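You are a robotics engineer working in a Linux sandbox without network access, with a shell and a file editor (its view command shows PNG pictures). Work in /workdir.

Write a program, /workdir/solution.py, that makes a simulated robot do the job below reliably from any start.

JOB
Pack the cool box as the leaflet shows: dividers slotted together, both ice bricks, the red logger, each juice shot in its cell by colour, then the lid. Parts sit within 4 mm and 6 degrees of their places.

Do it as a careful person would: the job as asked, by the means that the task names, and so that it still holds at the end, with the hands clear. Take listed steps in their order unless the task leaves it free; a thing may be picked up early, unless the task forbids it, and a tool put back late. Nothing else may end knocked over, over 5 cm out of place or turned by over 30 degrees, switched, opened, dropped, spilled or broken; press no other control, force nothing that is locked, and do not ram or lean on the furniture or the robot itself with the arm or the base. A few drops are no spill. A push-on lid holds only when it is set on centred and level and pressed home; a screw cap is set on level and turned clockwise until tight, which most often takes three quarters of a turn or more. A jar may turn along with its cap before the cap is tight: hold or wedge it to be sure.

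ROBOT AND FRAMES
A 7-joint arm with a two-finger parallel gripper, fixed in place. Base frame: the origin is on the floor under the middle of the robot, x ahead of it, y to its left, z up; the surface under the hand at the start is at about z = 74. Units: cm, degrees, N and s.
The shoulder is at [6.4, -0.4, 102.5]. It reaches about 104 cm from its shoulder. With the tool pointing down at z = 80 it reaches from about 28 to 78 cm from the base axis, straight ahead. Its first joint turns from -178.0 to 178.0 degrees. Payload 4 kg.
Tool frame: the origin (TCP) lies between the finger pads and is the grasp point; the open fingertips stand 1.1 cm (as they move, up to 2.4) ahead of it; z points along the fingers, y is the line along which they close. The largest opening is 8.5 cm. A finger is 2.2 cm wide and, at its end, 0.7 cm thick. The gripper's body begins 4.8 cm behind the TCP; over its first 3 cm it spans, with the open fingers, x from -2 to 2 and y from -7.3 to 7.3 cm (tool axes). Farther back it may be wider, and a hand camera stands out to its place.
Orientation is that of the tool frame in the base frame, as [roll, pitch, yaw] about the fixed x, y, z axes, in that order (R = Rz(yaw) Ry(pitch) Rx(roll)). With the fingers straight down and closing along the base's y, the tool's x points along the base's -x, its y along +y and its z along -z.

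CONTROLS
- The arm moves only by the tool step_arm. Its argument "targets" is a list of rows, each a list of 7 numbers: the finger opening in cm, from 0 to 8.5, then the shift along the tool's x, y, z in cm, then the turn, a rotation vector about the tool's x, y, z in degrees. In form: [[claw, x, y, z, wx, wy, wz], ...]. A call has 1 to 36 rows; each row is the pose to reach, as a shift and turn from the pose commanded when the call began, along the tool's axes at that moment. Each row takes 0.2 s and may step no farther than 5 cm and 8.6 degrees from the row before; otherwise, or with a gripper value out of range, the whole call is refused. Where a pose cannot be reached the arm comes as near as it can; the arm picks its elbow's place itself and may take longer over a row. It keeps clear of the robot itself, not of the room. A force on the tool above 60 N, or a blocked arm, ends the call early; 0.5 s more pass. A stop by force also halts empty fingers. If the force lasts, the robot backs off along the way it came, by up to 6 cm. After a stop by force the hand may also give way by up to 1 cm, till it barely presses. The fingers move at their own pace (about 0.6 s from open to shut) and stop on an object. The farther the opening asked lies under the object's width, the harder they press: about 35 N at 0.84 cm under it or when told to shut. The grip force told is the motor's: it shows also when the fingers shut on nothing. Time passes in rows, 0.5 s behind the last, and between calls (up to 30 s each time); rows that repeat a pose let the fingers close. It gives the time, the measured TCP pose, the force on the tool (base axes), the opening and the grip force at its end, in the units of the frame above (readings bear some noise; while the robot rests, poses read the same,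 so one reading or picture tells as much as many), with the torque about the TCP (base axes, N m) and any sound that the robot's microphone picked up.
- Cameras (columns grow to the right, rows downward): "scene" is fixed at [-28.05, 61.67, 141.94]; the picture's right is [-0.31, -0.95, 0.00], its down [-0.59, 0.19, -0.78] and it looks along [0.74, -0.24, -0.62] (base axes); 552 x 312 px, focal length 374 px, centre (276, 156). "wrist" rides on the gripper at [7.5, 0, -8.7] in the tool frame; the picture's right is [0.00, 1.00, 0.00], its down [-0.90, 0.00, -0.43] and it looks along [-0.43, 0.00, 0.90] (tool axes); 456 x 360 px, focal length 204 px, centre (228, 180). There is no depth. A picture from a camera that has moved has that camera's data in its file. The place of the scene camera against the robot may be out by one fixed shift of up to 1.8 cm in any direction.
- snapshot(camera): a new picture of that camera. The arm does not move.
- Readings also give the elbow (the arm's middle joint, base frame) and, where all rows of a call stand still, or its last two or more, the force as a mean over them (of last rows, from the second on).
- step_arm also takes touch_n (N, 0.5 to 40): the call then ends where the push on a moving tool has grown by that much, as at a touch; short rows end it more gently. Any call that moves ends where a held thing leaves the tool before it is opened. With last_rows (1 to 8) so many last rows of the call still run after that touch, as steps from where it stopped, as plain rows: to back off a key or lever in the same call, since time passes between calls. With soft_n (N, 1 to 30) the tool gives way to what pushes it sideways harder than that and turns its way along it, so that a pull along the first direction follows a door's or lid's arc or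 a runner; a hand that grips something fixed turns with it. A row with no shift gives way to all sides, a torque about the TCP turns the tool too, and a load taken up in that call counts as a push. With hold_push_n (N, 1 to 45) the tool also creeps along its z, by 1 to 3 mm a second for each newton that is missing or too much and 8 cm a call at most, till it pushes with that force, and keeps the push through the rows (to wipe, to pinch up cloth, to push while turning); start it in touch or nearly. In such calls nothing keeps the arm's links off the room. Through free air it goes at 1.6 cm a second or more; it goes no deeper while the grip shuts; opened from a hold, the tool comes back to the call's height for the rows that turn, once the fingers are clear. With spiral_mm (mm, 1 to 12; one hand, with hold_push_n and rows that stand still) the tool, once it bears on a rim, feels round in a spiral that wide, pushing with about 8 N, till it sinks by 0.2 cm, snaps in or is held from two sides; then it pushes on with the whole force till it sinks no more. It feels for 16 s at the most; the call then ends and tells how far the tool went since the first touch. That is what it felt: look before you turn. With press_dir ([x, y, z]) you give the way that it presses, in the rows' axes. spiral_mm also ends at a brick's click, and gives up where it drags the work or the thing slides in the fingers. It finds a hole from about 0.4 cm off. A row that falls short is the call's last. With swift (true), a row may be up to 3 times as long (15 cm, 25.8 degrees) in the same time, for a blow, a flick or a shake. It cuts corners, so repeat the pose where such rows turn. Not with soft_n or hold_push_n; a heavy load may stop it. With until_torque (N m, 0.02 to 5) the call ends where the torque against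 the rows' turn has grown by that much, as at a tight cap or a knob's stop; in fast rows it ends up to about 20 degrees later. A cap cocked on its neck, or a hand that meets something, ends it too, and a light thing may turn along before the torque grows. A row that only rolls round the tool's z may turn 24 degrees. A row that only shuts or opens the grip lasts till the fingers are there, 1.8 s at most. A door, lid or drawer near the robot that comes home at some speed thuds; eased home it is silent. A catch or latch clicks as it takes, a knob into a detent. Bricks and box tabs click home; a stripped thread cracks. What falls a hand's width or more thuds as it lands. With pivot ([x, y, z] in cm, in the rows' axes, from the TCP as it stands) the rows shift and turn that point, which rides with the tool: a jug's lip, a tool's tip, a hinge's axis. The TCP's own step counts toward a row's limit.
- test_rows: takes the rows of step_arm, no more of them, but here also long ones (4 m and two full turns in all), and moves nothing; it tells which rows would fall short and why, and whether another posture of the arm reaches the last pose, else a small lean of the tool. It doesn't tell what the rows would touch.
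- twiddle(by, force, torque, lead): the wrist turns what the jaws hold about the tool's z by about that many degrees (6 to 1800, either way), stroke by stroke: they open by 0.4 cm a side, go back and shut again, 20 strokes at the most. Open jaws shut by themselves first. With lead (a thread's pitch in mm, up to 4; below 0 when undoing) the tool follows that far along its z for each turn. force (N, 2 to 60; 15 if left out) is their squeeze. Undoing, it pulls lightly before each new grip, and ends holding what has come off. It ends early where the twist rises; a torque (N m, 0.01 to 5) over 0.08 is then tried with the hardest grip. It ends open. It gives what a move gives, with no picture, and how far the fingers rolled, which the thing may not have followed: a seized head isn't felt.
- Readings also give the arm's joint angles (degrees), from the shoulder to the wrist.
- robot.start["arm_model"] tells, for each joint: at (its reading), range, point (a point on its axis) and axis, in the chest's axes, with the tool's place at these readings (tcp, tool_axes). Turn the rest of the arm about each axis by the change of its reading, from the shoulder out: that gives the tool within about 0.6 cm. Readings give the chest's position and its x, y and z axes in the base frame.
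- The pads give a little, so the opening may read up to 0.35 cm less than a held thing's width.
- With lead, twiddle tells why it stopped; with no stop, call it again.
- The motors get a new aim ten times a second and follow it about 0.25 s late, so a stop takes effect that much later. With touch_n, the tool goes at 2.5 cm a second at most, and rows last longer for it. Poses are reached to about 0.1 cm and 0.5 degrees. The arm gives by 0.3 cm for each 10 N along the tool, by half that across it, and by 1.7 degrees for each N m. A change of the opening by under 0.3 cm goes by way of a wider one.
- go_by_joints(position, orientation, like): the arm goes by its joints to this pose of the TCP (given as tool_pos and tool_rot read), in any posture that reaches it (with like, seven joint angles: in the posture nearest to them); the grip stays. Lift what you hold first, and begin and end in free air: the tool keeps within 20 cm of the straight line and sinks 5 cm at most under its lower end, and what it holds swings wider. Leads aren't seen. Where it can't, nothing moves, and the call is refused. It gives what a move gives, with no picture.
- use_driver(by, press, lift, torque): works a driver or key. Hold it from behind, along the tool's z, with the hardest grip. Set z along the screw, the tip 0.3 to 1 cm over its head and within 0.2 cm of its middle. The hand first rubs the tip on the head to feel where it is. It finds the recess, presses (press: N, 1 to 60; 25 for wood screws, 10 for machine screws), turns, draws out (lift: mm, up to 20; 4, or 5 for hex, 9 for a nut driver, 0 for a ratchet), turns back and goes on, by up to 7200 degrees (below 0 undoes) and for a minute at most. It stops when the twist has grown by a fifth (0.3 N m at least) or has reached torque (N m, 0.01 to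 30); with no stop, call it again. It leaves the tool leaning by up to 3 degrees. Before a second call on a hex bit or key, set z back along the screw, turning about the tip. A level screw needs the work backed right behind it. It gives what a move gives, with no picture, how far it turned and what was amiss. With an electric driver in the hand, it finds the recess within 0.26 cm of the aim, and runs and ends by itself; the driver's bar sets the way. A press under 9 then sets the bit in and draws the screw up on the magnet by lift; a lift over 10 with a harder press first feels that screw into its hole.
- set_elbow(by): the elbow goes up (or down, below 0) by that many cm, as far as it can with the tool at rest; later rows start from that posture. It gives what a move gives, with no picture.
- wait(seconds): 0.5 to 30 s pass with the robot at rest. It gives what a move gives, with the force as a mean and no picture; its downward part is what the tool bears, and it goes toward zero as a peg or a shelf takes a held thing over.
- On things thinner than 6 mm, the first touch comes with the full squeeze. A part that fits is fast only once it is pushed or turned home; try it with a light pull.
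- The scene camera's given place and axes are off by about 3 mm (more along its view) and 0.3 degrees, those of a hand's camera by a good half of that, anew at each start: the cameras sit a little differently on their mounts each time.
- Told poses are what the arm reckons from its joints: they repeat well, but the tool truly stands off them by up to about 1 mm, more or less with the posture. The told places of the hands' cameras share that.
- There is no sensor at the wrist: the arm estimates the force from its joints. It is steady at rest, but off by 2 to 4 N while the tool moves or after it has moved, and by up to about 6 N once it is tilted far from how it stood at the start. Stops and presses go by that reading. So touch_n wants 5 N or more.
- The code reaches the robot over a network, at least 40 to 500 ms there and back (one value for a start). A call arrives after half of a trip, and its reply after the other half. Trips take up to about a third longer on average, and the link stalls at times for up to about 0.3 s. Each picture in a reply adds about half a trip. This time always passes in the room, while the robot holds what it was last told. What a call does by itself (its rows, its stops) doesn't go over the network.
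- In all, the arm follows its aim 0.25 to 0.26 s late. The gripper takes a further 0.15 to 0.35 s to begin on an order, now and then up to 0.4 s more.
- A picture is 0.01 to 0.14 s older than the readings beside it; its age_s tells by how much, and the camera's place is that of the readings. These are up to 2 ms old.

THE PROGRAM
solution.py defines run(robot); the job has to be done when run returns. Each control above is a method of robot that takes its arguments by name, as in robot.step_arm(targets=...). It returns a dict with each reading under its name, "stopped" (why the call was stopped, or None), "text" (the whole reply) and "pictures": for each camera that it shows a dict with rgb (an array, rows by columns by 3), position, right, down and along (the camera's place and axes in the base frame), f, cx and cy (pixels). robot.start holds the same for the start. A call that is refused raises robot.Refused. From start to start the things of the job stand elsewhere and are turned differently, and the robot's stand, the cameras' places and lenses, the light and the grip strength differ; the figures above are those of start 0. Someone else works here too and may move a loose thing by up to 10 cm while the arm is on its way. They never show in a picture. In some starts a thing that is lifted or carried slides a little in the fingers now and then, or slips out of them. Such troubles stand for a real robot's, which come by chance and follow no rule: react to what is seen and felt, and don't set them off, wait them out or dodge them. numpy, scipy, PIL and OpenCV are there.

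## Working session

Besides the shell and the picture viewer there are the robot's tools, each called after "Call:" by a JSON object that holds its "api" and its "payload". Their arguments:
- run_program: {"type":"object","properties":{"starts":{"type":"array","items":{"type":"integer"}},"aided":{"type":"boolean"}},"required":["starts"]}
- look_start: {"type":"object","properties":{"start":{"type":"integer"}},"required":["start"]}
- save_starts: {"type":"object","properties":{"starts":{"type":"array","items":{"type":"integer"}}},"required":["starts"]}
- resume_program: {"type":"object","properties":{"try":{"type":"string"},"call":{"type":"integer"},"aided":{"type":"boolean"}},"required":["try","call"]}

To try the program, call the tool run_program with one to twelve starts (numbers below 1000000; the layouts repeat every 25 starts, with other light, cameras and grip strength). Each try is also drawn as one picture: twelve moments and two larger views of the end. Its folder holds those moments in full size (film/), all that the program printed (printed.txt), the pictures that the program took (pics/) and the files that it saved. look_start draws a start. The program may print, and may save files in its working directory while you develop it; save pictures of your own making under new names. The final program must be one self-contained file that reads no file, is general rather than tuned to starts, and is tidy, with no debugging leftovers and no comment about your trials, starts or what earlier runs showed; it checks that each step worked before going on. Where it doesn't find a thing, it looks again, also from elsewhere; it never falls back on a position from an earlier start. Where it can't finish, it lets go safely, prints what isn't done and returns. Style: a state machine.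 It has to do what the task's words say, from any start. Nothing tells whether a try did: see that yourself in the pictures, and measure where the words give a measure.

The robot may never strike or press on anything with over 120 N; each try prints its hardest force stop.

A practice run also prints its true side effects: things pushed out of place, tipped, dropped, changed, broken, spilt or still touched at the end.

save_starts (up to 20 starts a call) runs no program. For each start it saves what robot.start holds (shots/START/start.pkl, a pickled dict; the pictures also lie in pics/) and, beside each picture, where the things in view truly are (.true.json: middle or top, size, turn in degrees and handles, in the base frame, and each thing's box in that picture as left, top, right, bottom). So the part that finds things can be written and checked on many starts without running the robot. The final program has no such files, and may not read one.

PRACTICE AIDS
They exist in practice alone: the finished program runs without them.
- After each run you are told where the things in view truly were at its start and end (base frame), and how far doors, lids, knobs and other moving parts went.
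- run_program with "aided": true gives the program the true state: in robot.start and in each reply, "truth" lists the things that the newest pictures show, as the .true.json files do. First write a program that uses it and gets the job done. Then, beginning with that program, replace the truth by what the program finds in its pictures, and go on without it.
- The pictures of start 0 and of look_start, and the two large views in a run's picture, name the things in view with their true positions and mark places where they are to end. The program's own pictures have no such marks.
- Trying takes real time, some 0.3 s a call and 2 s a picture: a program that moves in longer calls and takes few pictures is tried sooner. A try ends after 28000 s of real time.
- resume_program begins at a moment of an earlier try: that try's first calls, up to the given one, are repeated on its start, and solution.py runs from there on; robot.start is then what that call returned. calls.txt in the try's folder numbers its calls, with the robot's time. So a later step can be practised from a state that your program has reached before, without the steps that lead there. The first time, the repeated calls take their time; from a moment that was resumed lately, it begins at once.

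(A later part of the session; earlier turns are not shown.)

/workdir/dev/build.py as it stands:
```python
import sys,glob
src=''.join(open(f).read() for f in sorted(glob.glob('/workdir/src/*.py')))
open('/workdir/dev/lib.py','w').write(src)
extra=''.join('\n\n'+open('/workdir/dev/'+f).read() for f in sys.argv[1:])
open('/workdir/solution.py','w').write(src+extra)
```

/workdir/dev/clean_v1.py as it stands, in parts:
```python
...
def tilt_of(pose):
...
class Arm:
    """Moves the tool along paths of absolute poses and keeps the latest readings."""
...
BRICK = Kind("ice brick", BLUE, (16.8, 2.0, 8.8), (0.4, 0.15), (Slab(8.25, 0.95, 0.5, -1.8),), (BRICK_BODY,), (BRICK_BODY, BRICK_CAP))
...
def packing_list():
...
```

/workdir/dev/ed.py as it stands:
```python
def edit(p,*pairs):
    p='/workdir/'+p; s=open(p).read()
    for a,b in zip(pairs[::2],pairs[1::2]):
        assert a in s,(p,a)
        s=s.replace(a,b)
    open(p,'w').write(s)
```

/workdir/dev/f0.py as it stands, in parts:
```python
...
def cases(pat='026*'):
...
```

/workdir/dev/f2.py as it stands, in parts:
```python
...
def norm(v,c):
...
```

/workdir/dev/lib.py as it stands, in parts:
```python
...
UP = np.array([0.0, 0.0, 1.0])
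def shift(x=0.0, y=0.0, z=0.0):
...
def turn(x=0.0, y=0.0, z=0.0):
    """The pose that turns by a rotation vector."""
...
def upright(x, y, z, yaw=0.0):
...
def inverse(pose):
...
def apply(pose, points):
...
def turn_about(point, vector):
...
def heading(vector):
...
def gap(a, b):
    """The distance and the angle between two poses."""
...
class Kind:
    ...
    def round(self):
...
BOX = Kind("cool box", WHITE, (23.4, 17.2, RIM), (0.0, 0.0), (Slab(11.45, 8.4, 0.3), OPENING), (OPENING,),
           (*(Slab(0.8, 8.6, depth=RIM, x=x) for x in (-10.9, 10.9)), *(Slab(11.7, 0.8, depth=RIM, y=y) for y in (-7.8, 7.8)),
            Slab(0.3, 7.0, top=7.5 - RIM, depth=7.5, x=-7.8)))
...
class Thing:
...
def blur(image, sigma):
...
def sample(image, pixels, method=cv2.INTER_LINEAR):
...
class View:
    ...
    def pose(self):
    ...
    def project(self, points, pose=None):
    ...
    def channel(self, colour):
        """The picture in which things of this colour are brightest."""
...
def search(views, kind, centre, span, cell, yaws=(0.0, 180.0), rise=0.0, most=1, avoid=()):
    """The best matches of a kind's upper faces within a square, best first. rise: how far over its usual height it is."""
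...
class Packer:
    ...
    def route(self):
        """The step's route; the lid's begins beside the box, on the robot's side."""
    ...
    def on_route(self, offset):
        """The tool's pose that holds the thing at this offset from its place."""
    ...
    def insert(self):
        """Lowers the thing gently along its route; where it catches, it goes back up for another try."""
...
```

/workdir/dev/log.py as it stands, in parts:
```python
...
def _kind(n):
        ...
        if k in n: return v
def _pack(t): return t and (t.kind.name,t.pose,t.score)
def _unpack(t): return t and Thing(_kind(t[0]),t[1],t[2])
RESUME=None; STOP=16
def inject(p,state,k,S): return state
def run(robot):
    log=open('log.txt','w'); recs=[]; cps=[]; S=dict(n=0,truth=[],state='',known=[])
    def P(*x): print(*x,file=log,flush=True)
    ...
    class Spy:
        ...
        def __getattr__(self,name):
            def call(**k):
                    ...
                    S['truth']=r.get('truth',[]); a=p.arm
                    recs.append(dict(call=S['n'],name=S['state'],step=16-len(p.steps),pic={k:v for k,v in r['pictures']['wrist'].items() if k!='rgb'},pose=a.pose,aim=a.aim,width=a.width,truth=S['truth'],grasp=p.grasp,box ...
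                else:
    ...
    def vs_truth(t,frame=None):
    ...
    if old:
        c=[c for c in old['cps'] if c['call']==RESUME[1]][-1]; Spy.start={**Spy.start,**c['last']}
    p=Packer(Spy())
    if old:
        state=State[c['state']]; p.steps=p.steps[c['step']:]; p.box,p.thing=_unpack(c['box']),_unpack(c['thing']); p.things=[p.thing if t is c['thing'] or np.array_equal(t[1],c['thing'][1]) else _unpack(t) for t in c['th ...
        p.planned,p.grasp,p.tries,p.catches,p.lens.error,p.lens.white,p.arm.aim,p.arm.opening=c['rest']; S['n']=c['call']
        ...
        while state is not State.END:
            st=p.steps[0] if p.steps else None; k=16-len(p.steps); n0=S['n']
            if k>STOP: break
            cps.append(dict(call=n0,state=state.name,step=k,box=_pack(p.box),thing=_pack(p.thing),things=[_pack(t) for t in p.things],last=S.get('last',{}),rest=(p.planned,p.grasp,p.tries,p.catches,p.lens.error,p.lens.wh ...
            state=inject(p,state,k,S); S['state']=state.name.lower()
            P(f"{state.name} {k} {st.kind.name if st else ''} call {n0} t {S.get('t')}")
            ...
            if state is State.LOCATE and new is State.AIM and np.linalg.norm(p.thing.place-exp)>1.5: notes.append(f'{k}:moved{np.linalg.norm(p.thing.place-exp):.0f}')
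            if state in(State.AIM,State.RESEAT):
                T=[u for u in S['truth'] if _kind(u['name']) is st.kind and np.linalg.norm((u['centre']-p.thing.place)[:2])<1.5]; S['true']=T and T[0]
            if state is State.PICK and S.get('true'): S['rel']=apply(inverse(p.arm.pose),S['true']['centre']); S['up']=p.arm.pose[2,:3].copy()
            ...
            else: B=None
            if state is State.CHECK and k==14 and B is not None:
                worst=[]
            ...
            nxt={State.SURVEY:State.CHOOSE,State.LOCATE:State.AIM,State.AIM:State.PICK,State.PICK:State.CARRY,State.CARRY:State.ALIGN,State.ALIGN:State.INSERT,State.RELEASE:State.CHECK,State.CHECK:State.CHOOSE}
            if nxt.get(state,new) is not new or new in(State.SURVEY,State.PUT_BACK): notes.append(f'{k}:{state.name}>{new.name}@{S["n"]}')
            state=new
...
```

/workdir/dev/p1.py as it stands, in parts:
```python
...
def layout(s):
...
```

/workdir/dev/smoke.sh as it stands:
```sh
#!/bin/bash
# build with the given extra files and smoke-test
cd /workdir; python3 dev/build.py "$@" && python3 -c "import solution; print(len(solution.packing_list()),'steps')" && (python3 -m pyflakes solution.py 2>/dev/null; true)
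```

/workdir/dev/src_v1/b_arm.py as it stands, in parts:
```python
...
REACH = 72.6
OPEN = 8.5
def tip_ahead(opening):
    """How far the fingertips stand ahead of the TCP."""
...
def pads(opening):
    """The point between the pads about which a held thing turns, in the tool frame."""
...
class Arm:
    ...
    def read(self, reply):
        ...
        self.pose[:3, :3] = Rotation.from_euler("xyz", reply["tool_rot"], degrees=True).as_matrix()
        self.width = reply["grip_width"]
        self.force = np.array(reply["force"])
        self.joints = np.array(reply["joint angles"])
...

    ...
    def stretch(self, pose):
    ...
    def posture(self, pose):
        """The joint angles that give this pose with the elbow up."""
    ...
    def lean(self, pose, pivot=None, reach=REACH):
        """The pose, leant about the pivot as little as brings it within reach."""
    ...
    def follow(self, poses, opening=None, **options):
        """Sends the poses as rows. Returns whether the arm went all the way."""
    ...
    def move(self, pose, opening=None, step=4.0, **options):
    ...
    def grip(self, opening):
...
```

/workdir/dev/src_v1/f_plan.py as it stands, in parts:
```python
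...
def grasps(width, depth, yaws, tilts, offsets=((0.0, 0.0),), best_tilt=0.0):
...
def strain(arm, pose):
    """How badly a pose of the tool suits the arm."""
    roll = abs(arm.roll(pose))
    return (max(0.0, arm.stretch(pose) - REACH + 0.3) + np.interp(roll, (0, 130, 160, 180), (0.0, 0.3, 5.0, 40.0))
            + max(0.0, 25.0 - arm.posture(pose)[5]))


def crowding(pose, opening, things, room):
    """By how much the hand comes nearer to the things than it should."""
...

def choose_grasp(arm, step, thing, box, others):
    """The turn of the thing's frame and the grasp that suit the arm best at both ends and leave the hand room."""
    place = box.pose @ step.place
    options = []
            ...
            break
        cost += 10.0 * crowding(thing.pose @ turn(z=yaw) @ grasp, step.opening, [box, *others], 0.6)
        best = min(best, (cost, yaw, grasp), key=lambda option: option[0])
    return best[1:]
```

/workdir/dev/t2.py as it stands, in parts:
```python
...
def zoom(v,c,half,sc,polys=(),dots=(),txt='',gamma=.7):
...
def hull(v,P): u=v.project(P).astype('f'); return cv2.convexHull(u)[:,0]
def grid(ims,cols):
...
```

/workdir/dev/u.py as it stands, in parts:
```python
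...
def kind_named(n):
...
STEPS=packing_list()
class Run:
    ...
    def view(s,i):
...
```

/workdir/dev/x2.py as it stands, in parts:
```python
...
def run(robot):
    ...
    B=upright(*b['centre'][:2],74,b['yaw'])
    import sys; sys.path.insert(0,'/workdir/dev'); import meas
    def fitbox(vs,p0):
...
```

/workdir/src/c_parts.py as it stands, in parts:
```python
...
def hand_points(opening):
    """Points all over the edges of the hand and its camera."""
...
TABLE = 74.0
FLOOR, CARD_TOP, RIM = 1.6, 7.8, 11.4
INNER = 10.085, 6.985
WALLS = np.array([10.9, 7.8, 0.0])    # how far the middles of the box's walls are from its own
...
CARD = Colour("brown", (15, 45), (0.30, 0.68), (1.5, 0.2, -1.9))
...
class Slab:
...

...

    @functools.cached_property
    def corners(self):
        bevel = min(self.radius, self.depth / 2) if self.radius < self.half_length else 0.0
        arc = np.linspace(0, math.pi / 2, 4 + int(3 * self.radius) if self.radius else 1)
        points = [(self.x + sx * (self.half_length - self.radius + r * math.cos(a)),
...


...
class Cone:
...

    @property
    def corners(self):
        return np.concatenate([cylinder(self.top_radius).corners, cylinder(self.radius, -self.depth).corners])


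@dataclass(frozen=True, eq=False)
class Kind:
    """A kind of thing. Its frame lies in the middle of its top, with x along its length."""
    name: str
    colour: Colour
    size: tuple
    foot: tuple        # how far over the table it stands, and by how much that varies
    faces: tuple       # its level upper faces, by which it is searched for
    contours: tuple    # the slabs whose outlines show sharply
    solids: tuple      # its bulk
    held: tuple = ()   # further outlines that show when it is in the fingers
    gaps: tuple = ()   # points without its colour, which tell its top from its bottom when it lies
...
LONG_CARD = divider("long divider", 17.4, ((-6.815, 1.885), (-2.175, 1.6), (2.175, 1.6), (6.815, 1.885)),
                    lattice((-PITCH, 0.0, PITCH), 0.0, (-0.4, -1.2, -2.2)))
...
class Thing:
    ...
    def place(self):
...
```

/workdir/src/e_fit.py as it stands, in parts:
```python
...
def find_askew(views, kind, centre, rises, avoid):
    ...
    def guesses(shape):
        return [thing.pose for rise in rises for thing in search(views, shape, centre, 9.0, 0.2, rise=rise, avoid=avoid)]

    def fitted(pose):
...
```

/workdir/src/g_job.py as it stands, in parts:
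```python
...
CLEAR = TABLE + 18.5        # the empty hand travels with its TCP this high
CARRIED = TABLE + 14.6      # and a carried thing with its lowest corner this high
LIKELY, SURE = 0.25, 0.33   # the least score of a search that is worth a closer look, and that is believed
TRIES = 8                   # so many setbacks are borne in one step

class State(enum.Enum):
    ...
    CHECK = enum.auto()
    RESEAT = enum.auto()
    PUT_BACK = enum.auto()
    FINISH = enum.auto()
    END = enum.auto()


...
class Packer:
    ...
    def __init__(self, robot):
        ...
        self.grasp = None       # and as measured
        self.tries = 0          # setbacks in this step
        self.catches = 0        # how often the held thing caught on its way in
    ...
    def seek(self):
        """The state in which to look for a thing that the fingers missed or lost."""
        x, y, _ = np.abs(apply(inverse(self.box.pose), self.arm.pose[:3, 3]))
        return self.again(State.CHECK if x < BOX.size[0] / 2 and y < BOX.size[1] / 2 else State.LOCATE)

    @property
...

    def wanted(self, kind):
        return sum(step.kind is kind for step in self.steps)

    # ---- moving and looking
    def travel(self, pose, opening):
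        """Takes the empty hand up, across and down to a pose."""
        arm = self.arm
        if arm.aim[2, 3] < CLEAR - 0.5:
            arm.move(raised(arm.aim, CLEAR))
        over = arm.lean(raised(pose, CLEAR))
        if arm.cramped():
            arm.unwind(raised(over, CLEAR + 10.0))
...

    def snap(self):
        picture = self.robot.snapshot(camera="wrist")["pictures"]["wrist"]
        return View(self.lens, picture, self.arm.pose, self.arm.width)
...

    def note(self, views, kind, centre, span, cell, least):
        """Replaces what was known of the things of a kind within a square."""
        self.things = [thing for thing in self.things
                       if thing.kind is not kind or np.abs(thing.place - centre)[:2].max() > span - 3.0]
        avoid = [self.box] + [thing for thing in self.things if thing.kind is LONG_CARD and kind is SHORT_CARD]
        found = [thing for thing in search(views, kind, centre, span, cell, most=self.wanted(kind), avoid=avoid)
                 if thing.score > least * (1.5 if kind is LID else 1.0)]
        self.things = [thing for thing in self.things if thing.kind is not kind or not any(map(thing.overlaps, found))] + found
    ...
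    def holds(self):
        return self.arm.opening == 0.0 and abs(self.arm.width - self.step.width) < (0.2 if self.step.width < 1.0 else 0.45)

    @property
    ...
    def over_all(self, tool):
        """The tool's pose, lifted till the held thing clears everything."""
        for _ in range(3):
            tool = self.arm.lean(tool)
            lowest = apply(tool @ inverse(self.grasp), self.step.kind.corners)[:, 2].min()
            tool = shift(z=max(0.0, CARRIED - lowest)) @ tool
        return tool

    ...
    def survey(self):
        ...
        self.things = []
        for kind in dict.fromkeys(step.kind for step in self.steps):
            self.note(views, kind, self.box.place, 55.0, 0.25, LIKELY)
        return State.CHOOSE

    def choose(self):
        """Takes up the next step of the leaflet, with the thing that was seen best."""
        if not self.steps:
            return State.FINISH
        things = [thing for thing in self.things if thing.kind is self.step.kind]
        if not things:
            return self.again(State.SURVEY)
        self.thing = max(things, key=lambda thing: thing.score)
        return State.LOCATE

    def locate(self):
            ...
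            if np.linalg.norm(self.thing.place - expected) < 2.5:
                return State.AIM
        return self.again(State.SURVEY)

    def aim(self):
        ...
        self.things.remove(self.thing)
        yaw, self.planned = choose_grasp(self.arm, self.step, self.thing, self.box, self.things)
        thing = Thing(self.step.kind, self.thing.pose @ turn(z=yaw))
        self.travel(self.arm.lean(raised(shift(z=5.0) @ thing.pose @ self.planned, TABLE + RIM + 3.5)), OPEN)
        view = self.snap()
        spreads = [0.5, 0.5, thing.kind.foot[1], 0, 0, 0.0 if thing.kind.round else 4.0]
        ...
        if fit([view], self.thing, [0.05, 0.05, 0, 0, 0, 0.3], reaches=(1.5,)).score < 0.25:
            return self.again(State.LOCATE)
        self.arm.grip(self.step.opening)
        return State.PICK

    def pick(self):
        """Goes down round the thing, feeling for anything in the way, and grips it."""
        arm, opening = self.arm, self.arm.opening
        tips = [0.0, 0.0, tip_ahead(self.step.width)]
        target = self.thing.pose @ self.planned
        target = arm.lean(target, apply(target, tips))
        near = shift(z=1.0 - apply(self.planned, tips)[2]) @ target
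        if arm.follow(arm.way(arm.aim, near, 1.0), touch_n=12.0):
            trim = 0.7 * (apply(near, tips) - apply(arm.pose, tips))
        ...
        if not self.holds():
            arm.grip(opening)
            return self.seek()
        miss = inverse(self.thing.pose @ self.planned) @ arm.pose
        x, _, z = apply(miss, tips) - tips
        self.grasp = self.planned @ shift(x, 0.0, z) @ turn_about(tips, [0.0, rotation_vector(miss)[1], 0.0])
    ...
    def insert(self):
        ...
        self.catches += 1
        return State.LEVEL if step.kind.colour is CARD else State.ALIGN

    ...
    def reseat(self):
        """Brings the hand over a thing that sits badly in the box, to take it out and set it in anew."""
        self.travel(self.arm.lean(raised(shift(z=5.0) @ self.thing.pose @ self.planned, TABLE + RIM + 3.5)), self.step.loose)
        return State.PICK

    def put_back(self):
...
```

```bash
cd /workdir && tail -25 src/e_fit.py && cat > /tmp/e2.py <<'EOF'
import sys; sys.path.insert(0,'/workdir/dev')
from ed import edit
edit('src/e_fit.py','''        found = [thing for rise in rises for thing in search(views, shape, centre, 9.0, 0.2, rise=rise, avoid=avoid)]
        return [thing.pose for thing in sorted(found, key=lambda thing: -thing.score)[:1]]
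''','''        return [thing.pose for rise in rises for thing in search(views, shape, centre, 9.0, 0.2, rise=rise, avoid=avoid)]
''')
EOF
python3 /tmp/e2.py; dev/smoke.sh; cat > dev/f6.py <<'EOF'
from f0 import *
import dataclasses
ims=[]
for n,(R,i,kind,u) in enumerate(cases()):
    if not kind.round and n not in(15,2,16,10): continue
    views=[R.view(j) for j in range(i+1,i+5)]; t0=time.time(); box=Thing(BOX,R.recs[i]['box'])
    T=[w for j in range(i,i+5) for w in R.recs[j]['truth']]
    print(n,kind.name[:6],u['tilt'],end=': ')
    print([round(t.score,2) for r in(-1.2,0,1.2) for t in search(views,kind.lying,np.array(u['centre']),3,0.2,rise=r)],end=' ')
    F=find_askew(views,kind,np.array(u['centre'])+[3,-2,0],(-1.2,0,1.2),[box])
    for t in F:
        W=[w for w in T if kind_named(w['name']) is kind]; w=W and min(W,key=lambda w:np.linalg.norm(t.middle-w['centre']))
        e=np.linalg.norm(t.middle-w['centre']) if w else 99; a=math.degrees(math.acos(min(1,t.pose[2,2])))
        if t.lies: print(f"[{t.score:.2f} e{e:.2f} {a:.0f}/{w['tilt']}]",end='')
    print(f' {time.time()-t0:.0f}s')
    t=max([t for t in F if t.lies],key=lambda t:t.score); v=views[2]
    if kind.round: ims.append(zoom(v,v.project(u['centre']),50,2.8,[hull(v,apply(t.pose,s.corners)) for s in kind.solids],txt=f"{n}",gamma=.8))
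grid(ims,5)
EOF
cd dev && python3 f6.py
```

```text
            rims = [match_contours(view, image, BOX.contours, placed(numbers), reach) for view, image in zip(views, white)]
        numbers = solve(errors, numbers, [0.1, 0.1, 0.16, 0.2, 0.2, 0.2, 1.0, 1.0, 3.0], 2.0, max(0.3, reach / 4))
        lens.error = small_move(numbers)
    return box and Thing(BOX, placed(numbers), box.score)



def find_askew(views, kind, centre, rises, avoid):
    """The thing near a place, in whatever way it stands or lies, or None. rises: the heights at which to seek it."""
    def guesses(shape):
        found = [thing for rise in rises for thing in search(views, shape, centre, 9.0, 0.2, rise=rise, avoid=avoid)]
        return [thing.pose for thing in sorted(found, key=lambda thing: -thing.score)[:1]]

    def fitted(pose):
        return fit(views, Thing(kind, pose), [1.0, 1.0, 1.0, 20.0, 20.0, 0.0 if kind.round else 20.0],
                   pose @ shift(z=-kind.height / 2), (10.0, 7.0, 5.0, 3.5, 2.5, 1.5, 1.5), kind.solids)

    def filled(thing):
        points = apply(thing.pose, [kind.gaps])
        return sum(sample(blur(view.channel(kind.colour), 0.6), view.project(points)).mean() for view in views)

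    things = [fitted(pose) for pose in guesses(kind)]
    for pose in guesses(kind.lying) if kind.gaps else []:
        things.append(min((fitted(pose @ turn(z=yaw) @ kind.laid) for yaw in (0.0, 180.0)), key=filled))
    return things
16 steps
1 orange 108: [0.27, 0.38, 0.42] [0.18 e2.83 107/0][0.50 e0.26 107/108][0.50 e0.26 107/108] 3s
2 short  122: [0.51, 0.47, 0.48] [0.94 e0.09 122/122][0.94 e0.08 122/122][0.94 e0.08 122/122] 4s
6 purple 90: [0.31, 0.44, 0.41] [0.45 e0.16 91/90][0.46 e0.15 91/90][0.46 e0.15 91/90] 3s
7 orange 70: [0.32, 0.42, 0.47] [0.53 e0.25 66/70][0.52 e0.25 66/70][0.52 e0.25 66/70] 3s
8 orange 90: [0.3, 0.36, 0.28] [0.37 e0.46 87/90][0.37 e0.46 87/90][0.37 e0.46 87/90] 2s
10 short  98: [0.45, 0.52, 0.53] [0.77 e0.17 99/98][0.73 e0.27 64/65][0.77 e0.17 99/98] 3s
12 orange 90: [0.4, 0.48, 0.43] [0.54 e0.25 89/90][0.53 e0.24 89/90][0.53 e0.24 89/90] 2s
15 short  122: [0.51, 0.6, 0.63] [0.96 e0.13 122/122][0.45 e0.84 102/122][0.45 e0.79 103/122] 3s
16 short  31: [0.3, 0.35, 0.37] [0.34 e2.06 87/122][0.88 e0.16 122/122][0.88 e0.16 122/122] 2s
20 purple 90: [0.35, 0.42, 0.39] [0.55 e0.33 88/90][0.55 e0.32 88/90][0.54 e0.31 88/90] 2s
21 orange 90: [0.2, 0.23, 0.22] [0.15 e2.76 137/0][0.14 e2.78 85/0] 2s
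23 purple 90: [0.42, 0.51, 0.48] [0.53 e0.45 87/90][0.53 e0.45 87/90][0.54 e0.44 87/90] 2s
24 orange 90: [0.34, 0.48, 0.43] [0.56 e0.39 90/90][0.56 e0.39 90/90][0.56 e0.39 91/90] 2s
27 orange 90: [0.29, 0.37, 0.35] [0.41 e0.33 89/90][0.41 e0.32 89/90][0.41 e0.33 89/90] 2s
```

View /workdir/view/a.png

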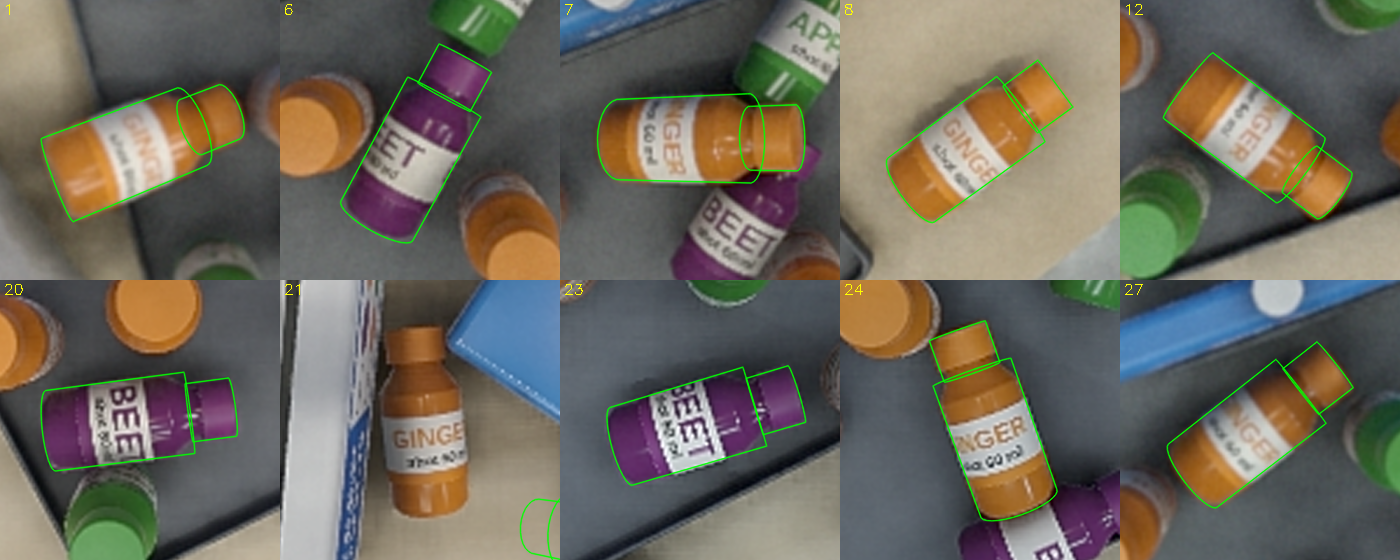

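```bash
cd /workdir && cat > /tmp/e3.py <<'EOF'
import sys; sys.path.insert(0,'/workdir/dev')
from ed import edit
s=open('/workdir/src/e_fit.py').read()
s=s[:s.index('def find_askew')].rstrip('\n')+'''


def find_askew(views, kind, centre, rises, avoid):
    """A thing near a place that stands, else one that leans or lies, or None. rises: the heights at which to seek it."""
    def guesses(shape):
        return [thing.pose for rise in rises for thing in search(views, shape, centre, 9.0, 0.2, rise=rise, avoid=avoid)]

    def fitted(pose, tilt=20.0):
        return fit(views, Thing(kind, pose), [1.0, 1.0, 1.0, tilt, tilt, 0.0 if kind.round else 20.0],
                   pose @ shift(z=-kind.height / 2), (10.0, 7.0, 5.0, 3.5, 2.5, 1.5, 1.5), kind.solids)

    def filled(thing):
        points = apply(thing.pose, [kind.gaps])
        return sum(sample(blur(view.channel(kind.colour), 0.6), view.project(points)).mean() for view in views)

    def rank(thing):
        return thing.score + 0.1 * (thing.pose[2, 2] > 0.9999) - thing.lies

    things = [fitted(pose, tilt) for pose in guesses(kind) for tilt in (0.0, 20.0)]
    for pose in guesses(kind.lying) if kind.gaps else []:
        things.append(min((fitted(pose @ turn(z=yaw) @ kind.laid) for yaw in (0.0, 180.0)), key=filled))
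    return max((thing for thing in things if thing.score > (0.34 if kind.round else 0.58)
                and max(thing.pose[2, 2], -thing.pose[2, 1]) > 0.7), key=rank, default=None)
'''
open('/workdir/src/e_fit.py','w').write(s)

edit('src/b_arm.py','''        self.width = reply["grip_width"]
''','''        self.width, self.squeeze = reply["grip_width"], reply["finger_force"]
''')
edit('src/c_parts.py','''    @functools.cached_property
    def corners(self):
        return np.concatenate([slab.corners for slab in self.solids])
''','''    @property
    def card(self):
        return self.colour is CARD

    @functools.cached_property
    def corners(self):
        return np.concatenate([slab.corners for slab in self.solids])
''')

edit('src/f_plan.py','''    roll = abs(arm.roll(pose))
    return (max(0.0, arm.stretch(pose) - REACH + 0.3) + np.interp(roll, (0, 130, 160, 180), (0.0, 0.3, 5.0, 40.0))
            + max(0.0, 25.0 - arm.posture(pose)[5]))
''','''    twist, bend, roll = np.abs(arm.posture(pose)[4:])
    roll = max(roll, abs(arm.roll(pose)))
    return (max(0.0, arm.stretch(pose) - REACH + 0.3) + np.interp(roll, (0, 130, 160, 180), (0.0, 0.3, 5.0, 40.0))
            + max(0.0, 25.0 - bend) + 0.05 * max(0.0, twist - 90.0))
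''',
'''def choose_grasp(arm, step, thing, box, others):
    """The turn of the thing's frame and the grasp that suit the arm best at both ends and leave the hand room."""
''','''def choose_grasp(arm, step, thing, opening, box, others):
    """The cost, the turn of the thing's frame and the grasp that suit the arm best at both ends and leave the hand room."""
''','''@ grasp, step.opening, [box, *others], 0.6)''','''@ grasp, opening, [box, *others], 0.6)''',
'''    return best[1:]
''','''    return best


# ------------------------------------------------------------------ righting what has fallen over

WIDE = 4.4   # the opening with which the fingers go round a thing that doesn't stand in its usual way


def choose_hold(arm, thing, others, attempt):
    """The width that the fingers take of a fallen thing, and the tool's pose on it."""
    kind = thing.kind
    frame = thing.pose @ inverse(kind.laid)
    if kind.card:
        # The fingers are held more level than the card, so that the lower one gets down beside its edge.
        slant = -math.asin(frame[2, 1]) * (0.67, 0.45, 0.85)[attempt % 3]
        width = kind.height * math.cos(slant) + kind.size[1] * abs(math.sin(slant))
        frame = frame @ turn(x=math.degrees(slant))
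        options = grasps(width, 0.55 + kind.height / 2 * abs(math.sin(slant)), (0, 180), (0,),
                         [(x + (0.0, 1.5, -1.5)[attempt % 3], 0.0) for x in (0.0, 1.3, -1.3)])
    else:
        # They come slanting from its top, so that they can turn it upright.
        width = kind.size[0]
        options = [(cost + 0.5 * (side < 0), grasp) for side in (1, -1) for cost, grasp
                   in grasps(width, 0.7, (90 * side,), range(0, -46 * side, -15 * side), ((0.0, -0.5),), -45 * side)]
    costs = [cost + strain(arm, frame @ grasp) + 10.0 * crowding(frame @ grasp, width + 1.1, others, 0.6) for cost, grasp in options]
    return width, frame @ options[np.argmin(costs)][1]


def tipped(thing):
    """A thing on the box's rim as the fingers will get it: one that lies is tipped up over the rim's inner edge."""
    return Thing(thing.kind, thing.pose @ turn_about([0.0, 0.15, -thing.kind.height / 2 - 0.8], [20.0 * thing.lies, 0.0, 0.0]))


def choose_rest(arm, step, grasp, box, others):
    """Where on the box's rim to put a fallen thing: a divider flat with its top outward, anything else upright."""
    def cost(rest):
        return (strain(arm, rest @ grasp) + 10.0 * crowding(rest @ grasp, 6.0, [box, *others], 0.6)
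                + choose_grasp(arm, step, tipped(Thing(kind, rest)), WIDE, box, others)[0])

    kind = step.kind
    ways = [shift(z=0.15) @ kind.laid] if kind.card else [upright(0.0, 0.0, kind.height, yaw) for yaw in (0.0, 180.0)]
    return min((box.pose @ turn(z=90.0 * side) @ shift(y=WALLS[1 - side % 2]) @ way for side in range(4) for way in ways), key=cost)
''')

edit('src/g_job.py',
'TRIES = 8                   #','TRIES = 12                  #',
'''    RESEAT = enum.auto()
''','''    RESEAT = enum.auto()
    INSPECT = enum.auto()
    TAKE_UP = enum.auto()
    SET_UP = enum.auto()
''',
'''        self.tries = 0          # setbacks''','''        self.width = 0.0        # of the thing between the fingers
        self.tries = 0          # setbacks''',
'''        x, y, _ = np.abs(apply(inverse(self.box.pose), self.arm.pose[:3, 3]))
        return self.again(State.CHECK if x < BOX.size[0] / 2 and y < BOX.size[1] / 2 else State.LOCATE)
''','''        if (np.abs(apply(inverse(self.box.pose) @ self.arm.pose, pads(0.0))[:2]) < INNER).all():
            return self.again(State.CHECK)
        return self.again(State.INSPECT if self.tries % 2 or self.on_rim else State.LOCATE)
''',
'''    def wanted(self, kind):
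        return sum(step.kind is kind for step in self.steps)
''','''    @property
    def kinds(self):
        return dict.fromkeys(step.kind for step in self.steps)

    @property
    def due(self):
        """The steps that may come now: the juice shots go in any order."""
        return list(itertools.takewhile(lambda step: step.kind.round, self.steps)) or [self.step]

    @property
    def on_rim(self):
        return self.thing.middle[2] > TABLE + RIM

    def known(self, kind):
        return [thing for thing in self.things if thing.kind is kind]
''',
'''    def note(self, views, kind, centre, span, cell, least):
        """Replaces what was known of the things of a kind within a square."""
        self.things = [thing for thing in self.things
                       if thing.kind is not kind or np.abs(thing.place - centre)[:2].max() > span - 3.0]
        avoid = [self.box] + [thing for thing in self.things if thing.kind is LONG_CARD and kind is SHORT_CARD]
        found = [thing for thing in search(views, kind, centre, span, cell, most=self.wanted(kind), avoid=avoid)
''','''    def forget(self, kind, centre, span):
        self.things = [thing for thing in self.things if thing.kind is not kind or np.abs(thing.place - centre)[:2].max() > span]

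    def note(self, views, kind, centre, span, cell, least):
        """Replaces what was known of the things of a kind within a square."""
        self.forget(kind, centre, span - 3.0)
        avoid = [self.box] + (self.known(LONG_CARD) if kind is SHORT_CARD else [])
        wanted = sum(step.kind.name == kind.name for step in self.steps)
        found = [thing for thing in search(views, kind, centre, span, cell, most=wanted, avoid=avoid)
''',
'''        return self.arm.opening == 0.0 and abs(self.arm.width - self.step.width) < (0.2 if self.step.width < 1.0 else 0.45)
''','''        arm = self.arm
        return arm.opening < arm.width and arm.squeeze > 1.0 and abs(arm.width - self.width) < (0.2 if self.width < 1.0 else 0.45)
''',
'''        """The tool's pose, lifted till the held thing clears everything."""
        for _ in range(3):
            tool = self.arm.lean(tool)
            lowest = apply(tool @ inverse(self.grasp), self.step.kind.corners)[:, 2].min()
            tool = shift(z=max(0.0, CARRIED - lowest)) @ tool
''','''        """The tool's pose, lifted till the hand and the held thing clear everything."""
        points = np.concatenate([hand_points(OPEN), apply(inverse(self.grasp), self.step.kind.corners)])
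        for _ in range(3):
            tool = self.arm.lean(tool)
            tool = shift(z=max(0.0, CARRIED - apply(tool, points)[:, 2].min())) @ tool
''',
'''        arm = self.arm
        up = (arm.aim @ inverse(self.grasp))[:3, 2]
        arm.grip(self.step.loose)
        arm.move(shift(*up * 3.5) @ arm.aim, step=1.2)
''','''        arm = self.arm
        thing = Thing(self.step.kind, arm.aim @ inverse(self.grasp))
        arm.grip(self.step.loose + self.width - self.step.width)
        arm.move(shift(*3.5 * (UP if thing.lies else thing.pose[:3, 2])) @ arm.aim, step=1.2)
''',
'''    def snap(self):
''','''    def hover(self, thing, opening):
        self.travel(self.arm.lean(raised(thing.pose @ shift(z=5.0) @ self.planned, HOVER)), opening)

    def snap(self):
''',
'''CARRIED = TABLE + 14.6      # and''','''HOVER = TABLE + 14.9        # and waits this high over what it is to take
CARRIED = TABLE + 14.6      #''',
'''#  a carried thing with its lowest corner this high''' if False else '''# a carried thing with its lowest corner this high''','''# a carried thing travels with its lowest corner this high''',
'''        for kind in dict.fromkeys(step.kind for step in self.steps):
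            self.note(views, kind, self.box.place, 55.0, 0.25, LIKELY)
''','''        for kind in [*self.kinds, *([self.step.kind.lying] if self.tries else [])]:
            self.note(views, kind, self.box.place, 55.0, 0.25, LIKELY)
''',
'''with the thing that was seen best."""
        if not self.steps:
            return State.FINISH
        things = [thing for thing in self.things if thing.kind is self.step.kind]
''','''with the thing that was seen best; what has fallen over comes last."""
        if not self.steps:
            return State.FINISH
        self.steps[:len(self.due)] = sorted(self.due, key=lambda step: not self.known(step.kind))
        things = self.known(self.step.kind) or self.known(self.step.kind.lying)
''',
'''        self.thing = max(things, key=lambda thing: thing.score)
        return State.LOCATE
''','''        self.thing = max(things, key=lambda thing: thing.score)
        return State.LOCATE if self.thing.kind is self.step.kind else State.INSPECT
''',
'''                return State.AIM
        return self.again(State.SURVEY)
''','''                return State.AIM
        return self.again(State.INSPECT)
''',
'''        yaw, self.planned = choose_grasp(self.arm, self.step, self.thing, self.box, self.things)
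        thing = Thing(self.step.kind, self.thing.pose @ turn(z=yaw))
        self.travel(self.arm.lean(raised(shift(z=5.0) @ thing.pose @ self.planned, TABLE + RIM + 3.5)), OPEN)
''','''        _, yaw, self.planned = choose_grasp(self.arm, self.step, self.thing, self.step.opening, self.box, self.things)
        thing = Thing(self.step.kind, self.thing.pose @ turn(z=yaw))
        self.hover(thing, OPEN)
''',
'''            return self.again(State.LOCATE)
        self.arm.grip(self.step.opening)
''','''            return self.seek()
        self.arm.grip(self.step.opening)
''',
'''        arm, opening = self.arm, self.arm.opening
        tips = [0.0, 0.0, tip_ahead(self.step.width)]
''','''        arm, opening, start = self.arm, self.arm.opening, self.arm.aim
        self.width = self.step.width
        tips = [0.0, 0.0, tip_ahead(self.width)]
''',
'''        near = shift(z=1.0 - apply(self.planned, tips)[2]) @ target
''','''        near = shift(*self.thing.pose[:3, 2] * (1.0 - apply(self.planned, tips)[2])) @ target
''',
'''            arm.grip(opening)
            return self.seek()
''','''            arm.grip(opening)
            arm.move(start, step=1.5)
            return self.seek()
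''',
'''State.LEVEL if step.kind.colour is CARD else''','''State.LEVEL if step.kind.card else''',
'''        self.travel(self.arm.lean(raised(shift(z=5.0) @ self.thing.pose @ self.planned, TABLE + RIM + 3.5)), self.step.loose)
        return State.PICK
''','''        self.hover(self.thing, self.step.loose)
        return State.PICK

    def inspect(self):
        """Looks all round a thing that isn't as it should be, to tell how it stands or lies."""
        kind, centre, on_rim = self.step.kind, self.thing.middle, self.on_rim
        spots = apply(upright(*centre, heading(centre - self.arm.shoulder)), [(-9, 0, 0), (0, 9, 0), (4, 0, 0), (0, -9, 0)])
        views = [self.look_from(x, y, max(28.5, self.thing.place[2] - TABLE + 20.0)) for x, y, _ in spots]
        for other in self.kinds:
            self.note(views, other, centre, 14.0, 0.2, SURE)
        thing = find_askew(views, kind, centre, np.array([-1.2, 0.0, 1.2]) + RIM * on_rim, [] if on_rim else [self.box])
        if not on_rim and (not thing or thing.lies):
            self.forget(kind, centre, 9.0)
            if thing and any(self.known(step.kind) for step in self.due):
                return self.again(State.CHOOSE)
        self.forget(kind.lying, centre, 9.0)
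        if not thing:
            return self.again(State.CHOOSE)
        self.thing = thing
        if thing.lies and not (on_rim and kind.card):
            return State.TAKE_UP
        self.forget(kind, thing.place, 1.5)
        _, yaw, self.planned = choose_grasp(self.arm, self.step, tipped(thing), WIDE, self.box, self.things)
        self.thing = Thing(kind, tipped(thing).pose @ turn(z=yaw))
        self.hover(self.thing, max(WIDE, self.step.opening))
        return State.PICK

    def take_up(self):
        """Takes hold of a fallen thing. A divider is held by its edges, and so only just firmly enough."""
        arm = self.arm
        self.follow_box([self.look_from(*self.box.place[:2], 32.0)])
        self.width, target = choose_hold(arm, self.thing, [self.box, *self.things], self.tries)
        self.travel(arm.lean(raised(target, HOVER)), self.width + 1.1)
        arm.move(target, step=0.45, touch_n=7.0)
        if gap(arm.pose, target)[0] < 1.5:
            for opening in self.width - np.array([0.15, 0.3, 0.45]) if self.step.kind.card else [0.0]:
                if arm.follow([arm.aim] * 3, opening) and arm.squeeze > 3.5:
                    break
        if not self.holds():
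            arm.grip(self.width + 1.1)
            return self.again(State.INSPECT)
        self.grasp = inverse(self.thing.pose) @ arm.pose
        return State.SET_UP

    def set_up(self):
        """Puts the fallen thing on the box's rim, where the fingers can take it by its top."""
        rest = choose_rest(self.arm, self.step, self.grasp, self.box, self.things)
        arrived = self.bring(self.tool_for(shift(z=3.0) @ rest))
        if not self.holds():
            return self.again(State.INSPECT)
        if not arrived:
            return State.PUT_BACK
        self.set_on(rest, 6.0)
        self.let_go()
        self.thing = Thing(self.step.kind, rest)
        self.arm.move(raised(self.arm.aim, rest[2, 3] + 12.0))
        return State.INSPECT
''')
EOF
python3 /tmp/e3.py && dev/smoke.sh && sed -n 1,14p src/g_job.py && cat dev/p1.py
```

```text
16 steps


# ------------------------------------------------------------------ the state machine

CLEAR = TABLE + 18.5        # the empty hand travels with its TCP this high
HOVER = TABLE + 14.9        # and waits this high over what it is to take
CARRIED = TABLE + 14.6      # a carried thing travels with its lowest corner this high
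LIKELY, SURE = 0.25, 0.33   # the least score of a search that is worth a closer look, and that is believed
TRIES = 12                  # so many setbacks are borne in one step


class State(enum.Enum):
    SURVEY = enum.auto()
    CHOOSE = enum.auto()
from lib import *
import pickle,json,glob,time
np.set_printoptions(precision=1,suppress=True,linewidth=200)
class R: pass
NAMES={'cool box':BOX,'lid':LID,'long':LONG_CARD,'short':SHORT_CARD,'brick':BRICK,'logger':LOGGER,'orange':SHOTS[ORANGE],'green':SHOTS[GREEN],'purple':SHOTS[PURPLE]}
def kind_named(n):
    for k,v in NAMES.items():
        if k in n and 'leaf' not in n: return v
def layout(s):
    T=[];leaf=None
    for f in [g for k in(0,25,50) for g in glob.glob(f'/workdir/shots/{s+k}/pics/*.true.json')][:2]:
        for t in json.load(open(f))['things']:
            k=kind_named(t['name'])
            if k is None: leaf=t; continue
            x=Thing(k,upright(*t['centre'][:2],t['foot_top_z'][1],t['yaw']))
            if not any(u.kind is k and np.linalg.norm(u.place-x.place)<1 for u in T): T.append(x)
    r=R(); r.start=pickle.load(open(f'/workdir/shots/{s}/start.pkl','rb'))
    return Arm(r),T,leaf
if __name__=='__main__':
  steps=packing_list()
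  for s in range(25):
    a,T,leaf=layout(s); box=[t for t in T if t.kind is BOX][0]; out=[]; t0=time.time()
    for st in steps:
        c=[t for t in T if t.kind is st.kind]
        if not c: continue
        th=c[0]; T.remove(th); yaw,G=choose_grasp(a,st,th,box,T); P=th.pose@turn(z=yaw)@G; D=box.pose@st.place@G
        def need(Q): return gap(Q,a.lean(Q,apply(Q,[0,0,2.4]),72.9))[1]
        cr=crowding(P,st.opening,T,.6); c2=crowding(D,st.width+.7,[box],.3); n=need(P),need(shift(z=st.gate)@D),need(D)
        if max(n)>1 or cr>0.05 or c2>.05 or max(abs(a.roll(P)),abs(a.roll(D)))>136: out.append(f"{st.kind.name[:3]} t{tilt_of(G):.0f} {n[0]:.0f}/{n[1]:.0f}/{n[2]:.0f}"+(f" cr{cr:.1f}" if cr else '')+(f" pl{c2:.2f}" if c2 else '')+(f" roll{a.roll(P):.0f},{a.roll(D):.0f}" if max(abs(a.roll(P)),abs(a.roll(D)))>136 else ''))
    print(s,round(time.time()-t0,1),leaf and leaf['name'],' | '.join(out))
```

```bash
cd /workdir && cat > /tmp/e4.py <<'EOF'
import sys; sys.path.insert(0,'/workdir/dev')
from ed import edit
edit('src/g_job.py','return self.thing.middle[2] > TABLE + RIM\n','return self.thing.middle[2] > TABLE + RIM - 1.5\n',
'[self.step.kind.lying] if self.tries else []','[self.step.kind.lying] if self.tries and self.step.kind.gaps else []')
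edit('dev/log.py',
"def _pack(t): return t and (t.kind.name,t.pose,t.score)\ndef _unpack(t): return t and Thing(_kind(t[0]),t[1],t[2])",
"def _pack(t): return t and (t.kind.name,t.pose,t.score,t.kind is not _kind(t.kind.name))\ndef _unpack(t): return t and Thing(_kind(t[0]).lying if t[3:] and t[3] else _kind(t[0]),t[1],t[2])",
"step=16-len(p.steps),pic","step=idx(),pic",
"    p=Packer(Spy())\n","    p=Packer(Spy()); ALL=S['all']=list(p.steps)\n    def idx(): return ALL.index(p.steps[0]) if p.steps else 16\n",
"p.steps=p.steps[c['step']:];","p.steps=[ALL[i] for i in c['steps']] if 'steps' in c else p.steps[c['step']:]; p.width=c.get('width',p.step.width);",
"k=16-len(p.steps); n0","k=idx(); n0",
"step=k,box=","step=k,steps=[ALL.index(s) for s in p.steps],width=p.width,box=",
"state=inject(p,state,k,S); S['state']","state=inject(p,state,k,S); st=p.steps[0] if p.steps else None; k=idx(); S['state']",
"if state is State.CHECK and k==14 and B","if state is State.CHECK and len(p.steps)==1 and k<15 and B",
"            if state in(State.AIM,State.RESEAT):\n","""            if state is State.INSPECT:
                S['true']=None; P('    inspect ->',new.name,p.thing.middle,round(p.thing.score,2),'angle',round(math.degrees(math.acos(min(1,p.thing.pose[2,2])))),vs_truth(p.thing))
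            if state is State.TAKE_UP: P('    take',round(p.width,2),p.arm.width,p.arm.squeeze,p.arm.force,'tool tilt',round(tilt_of(p.arm.pose)))
            if state in(State.SET_UP,State.INSPECT): P('    joints',p.arm.joints,'tool tilt',round(tilt_of(p.arm.pose)))
            if state in(State.AIM,State.RESEAT):
""",
"new in(State.SURVEY,State.PUT_BACK):","new in(State.SURVEY,State.PUT_BACK,State.INSPECT) or state is State.INSPECT:",
"RESUME=None; STOP=16\n","RESUME=None; STOP=16\ndef tilt_of(pose): return math.degrees(math.acos(min(1.0, abs(pose[2, 2]))))\n")
edit('dev/p1.py','yaw,G=choose_grasp(a,st,th,box,T)','_,yaw,G=choose_grasp(a,st,th,st.opening,box,T)')
EOF
python3 /tmp/e4.py && dev/smoke.sh && cat > dev/p3.py <<'EOF'
from p1 import *
import clean_v1 as old
steps=packing_list(); n=0
for s in range(0,25,2):
    a,T,leaf=layout(s); box=[t for t in T if t.kind is BOX][0]
    for st in steps:
        c=[t for t in T if t.kind is st.kind]
        if not c: continue
        th=c[0]; T.remove(th); _,yaw,G=choose_grasp(a,st,th,st.opening,box,T); y2,G2=old.choose_grasp(a,st,th,box,T); n+=1
        if yaw!=y2 or G is not G2: print(s,st.kind.name[:5],yaw,y2,np.round(gap(G,G2)),end=' ; ')
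print(n)
EOF
cat > dev/p4.py <<'EOF'
from f0 import *
class Rb: pass
for n,(R,i,kind,u) in enumerate(cases()):
    if kind is BRICK: continue
    views=[R.view(j) for j in range(i+1,i+5)]; box=Thing(BOX,R.recs[i]['box']); r=Rb(); r.start=R.start; a=Arm(r)
    t=find_askew(views,kind,np.array(u['centre'])+[3,-2,0],(-1.2,0,1.2),[box])
    if not t or not t.lies: print(n,kind.name[:6],t and round(t.score,2)); continue
    st=STEPS[R.recs[i]['step']]; t0=time.time()
    w,tool=choose_hold(a,t,[box],0); s0=strain(a,tool); tool=a.lean(tool); G=inverse(t.pose)@tool
    rest=choose_rest(a,st,G,box,[]); tp=tipped(Thing(kind,rest)); c,yaw,g=choose_grasp(a,st,tp,WIDE,box,[]); P=tp.pose@turn(z=yaw)@g
    print(n,kind.name[:6],f'w{w:.2f} tilt{tilt_of(tool):.0f} s{s0:.1f} tipz{apply(tool,[0,0,tip_ahead(w)])[2]-74:.1f} | rest tilt{tilt_of(rest@G):.0f} s{strain(a,rest@G):.1f} cr{crowding(rest@G,6.,[box],.6):.1f}',a.posture(rest@G)[4:].round(),f'| pinch c{c:.1f} cr{crowding(P,WIDE,[box],.6):.1f}',a.posture(P)[3:].round(),round(a.roll(P)),f'{time.time()-t0:.0f}s')
EOF
cd dev && (python3 p3.py > /tmp/p3.txt & python3 p4.py; wait; cat /tmp/p3.txt)
```

```text
16 steps
0 logger w3.40 tilt3 s0.0 tipz0.2 | rest tilt90 s0.2 cr0.0 [ 74. 101.  34.] | pinch c0.6 cr0.0 [ 71.   5.  70. -82.] -80 0s
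1 orange 0.44
2 short  0.7
3 long d w6.20 tilt0 s0.1 tipz1.7 | rest tilt1 s0.0 cr0.0 [ 1. 84. -7.] | pinch c0.3 cr0.0 [ 25.  66.  99. -29.] -23 0s
4 long d w6.21 tilt9 s0.1 tipz0.9 | rest tilt2 s0.0 cr0.0 [-2. 77.  0.] | pinch c0.1 cr0.0 [ 45. -65.  93.  37.] 20 0s
6 purple w3.80 tilt16 s0.1 tipz1.5 | rest tilt75 s0.3 cr0.0 [-71.  93. 122.] | pinch c0.5 cr0.0 [50. -0. 71.  1.] 1 1s
7 orange 0.48
8 orange w3.80 tilt12 s0.1 tipz0.7 | rest tilt75 s0.3 cr0.0 [-71.  93. 122.] | pinch c0.5 cr0.0 [50. -0. 71.  1.] 1 3s
9 short  w6.00 tilt14 s0.1 tipz0.5 | rest tilt18 s0.1 cr0.0 [-16.  87.  23.] | pinch c0.9 cr0.0 [ 28. -62. 105.  34.] 31 0s
10 short  w6.20 tilt22 s12.8 tipz1.7 | rest tilt6 s0.0 cr0.0 [ 6. 76.  9.] | pinch c1.0 cr0.0 [ 28. -62. 105.  34.] 31 0s
12 orange w3.80 tilt44 s0.2 tipz1.4 | rest tilt45 s0.3 cr0.0 [  46.   78. -111.] | pinch c0.0 cr0.0 [58.  0. 67. -2.] -1 2s
13 short  0.7
14 short  0.68
15 short  0.71
16 short  0.72
17 long d w6.17 tilt9 s0.1 tipz1.0 | rest tilt9 s0.0 cr0.0 [-9. 74.  1.] | pinch c0.2 cr0.0 [ 56. -67.  88.  42.] 16 0s
19 logger w3.40 tilt30 s0.0 tipz0.1 | rest tilt60 s0.3 cr0.0 [-55.  95. 117.] | pinch c0.6 cr0.0 [ 39.  -5.  87. -92.] -92 1s
20 purple w3.80 tilt43 s0.1 tipz1.3 | rest tilt45 s0.2 cr0.0 [-47.  76. 106.] | pinch c0.6 cr0.0 [49.  1. 71. -4.] -3 1s
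21 orange None
22 logger w3.40 tilt43 s6.0 tipz0.2 | rest tilt45 s0.2 cr0.0 [-43.  97. 108.] | pinch c1.1 cr0.0 [ 30.  -5.  92. -88.] -88 0s
23 purple w3.80 tilt42 s0.1 tipz1.3 | rest tilt45 s0.2 cr0.0 [-43.  97. 108.] | pinch c0.5 cr0.0 [55.  0. 69. -1.] -1 1s
24 orange 0.49
25 short  w6.20 tilt0 s0.1 tipz-0.6 | rest tilt1 s0.0 cr0.0 [ 1. 55. -7.] | pinch c0.6 cr0.0 [ 72. -57.  93.  52.] 27 0s
26 short  0.74
27 orange 0.46
0 lid 0 0 [ 1. 20.] ; 8 ice b 0 0 [0. 5.] ; 24 green 330 15 [0. 5.] ; 195
```

```bash
cd /workdir && cat > dev/inj5.py <<'EOF'
import random
PLAN=[0,1,2,3]; DROPS={0:.4,1:.8,2:.8,3:1}; ROWS=(4,11)
def drop_in_carry(p,n):
    arm=p.arm; real=arm.robot
    class Once:
        Refused=real.Refused
        def step_arm(self,targets,**k):
            arm.robot=real
            rows=[[r[0] if i<n else p.step.width+1.0,*r[1:]] for i,r in enumerate(targets[:n+4])]
            r=real.step_arm(targets=rows,**k); return dict(r,stopped='dropped')
    arm.robot=Once(); p.bring(p.on_route(p.route[0])); arm.grip(0.0)
def inject(p,state,k,S):
    if 'done' not in S:
        S['done']=set(); p.steps=[s for s in p.steps if S['all'].index(s) in PLAN]
    if state is State.CARRY and k not in S['done'] and not RESUME:
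        S['done'].add(k)
        if random.random()<DROPS.get(k,0):
            drop_in_carry(p,random.randint(*ROWS)); S['lost']=[p.thing.place]; return p.seek()
    return state
EOF
dev/smoke.sh log.py inj5.py
```

```text
16 steps
```

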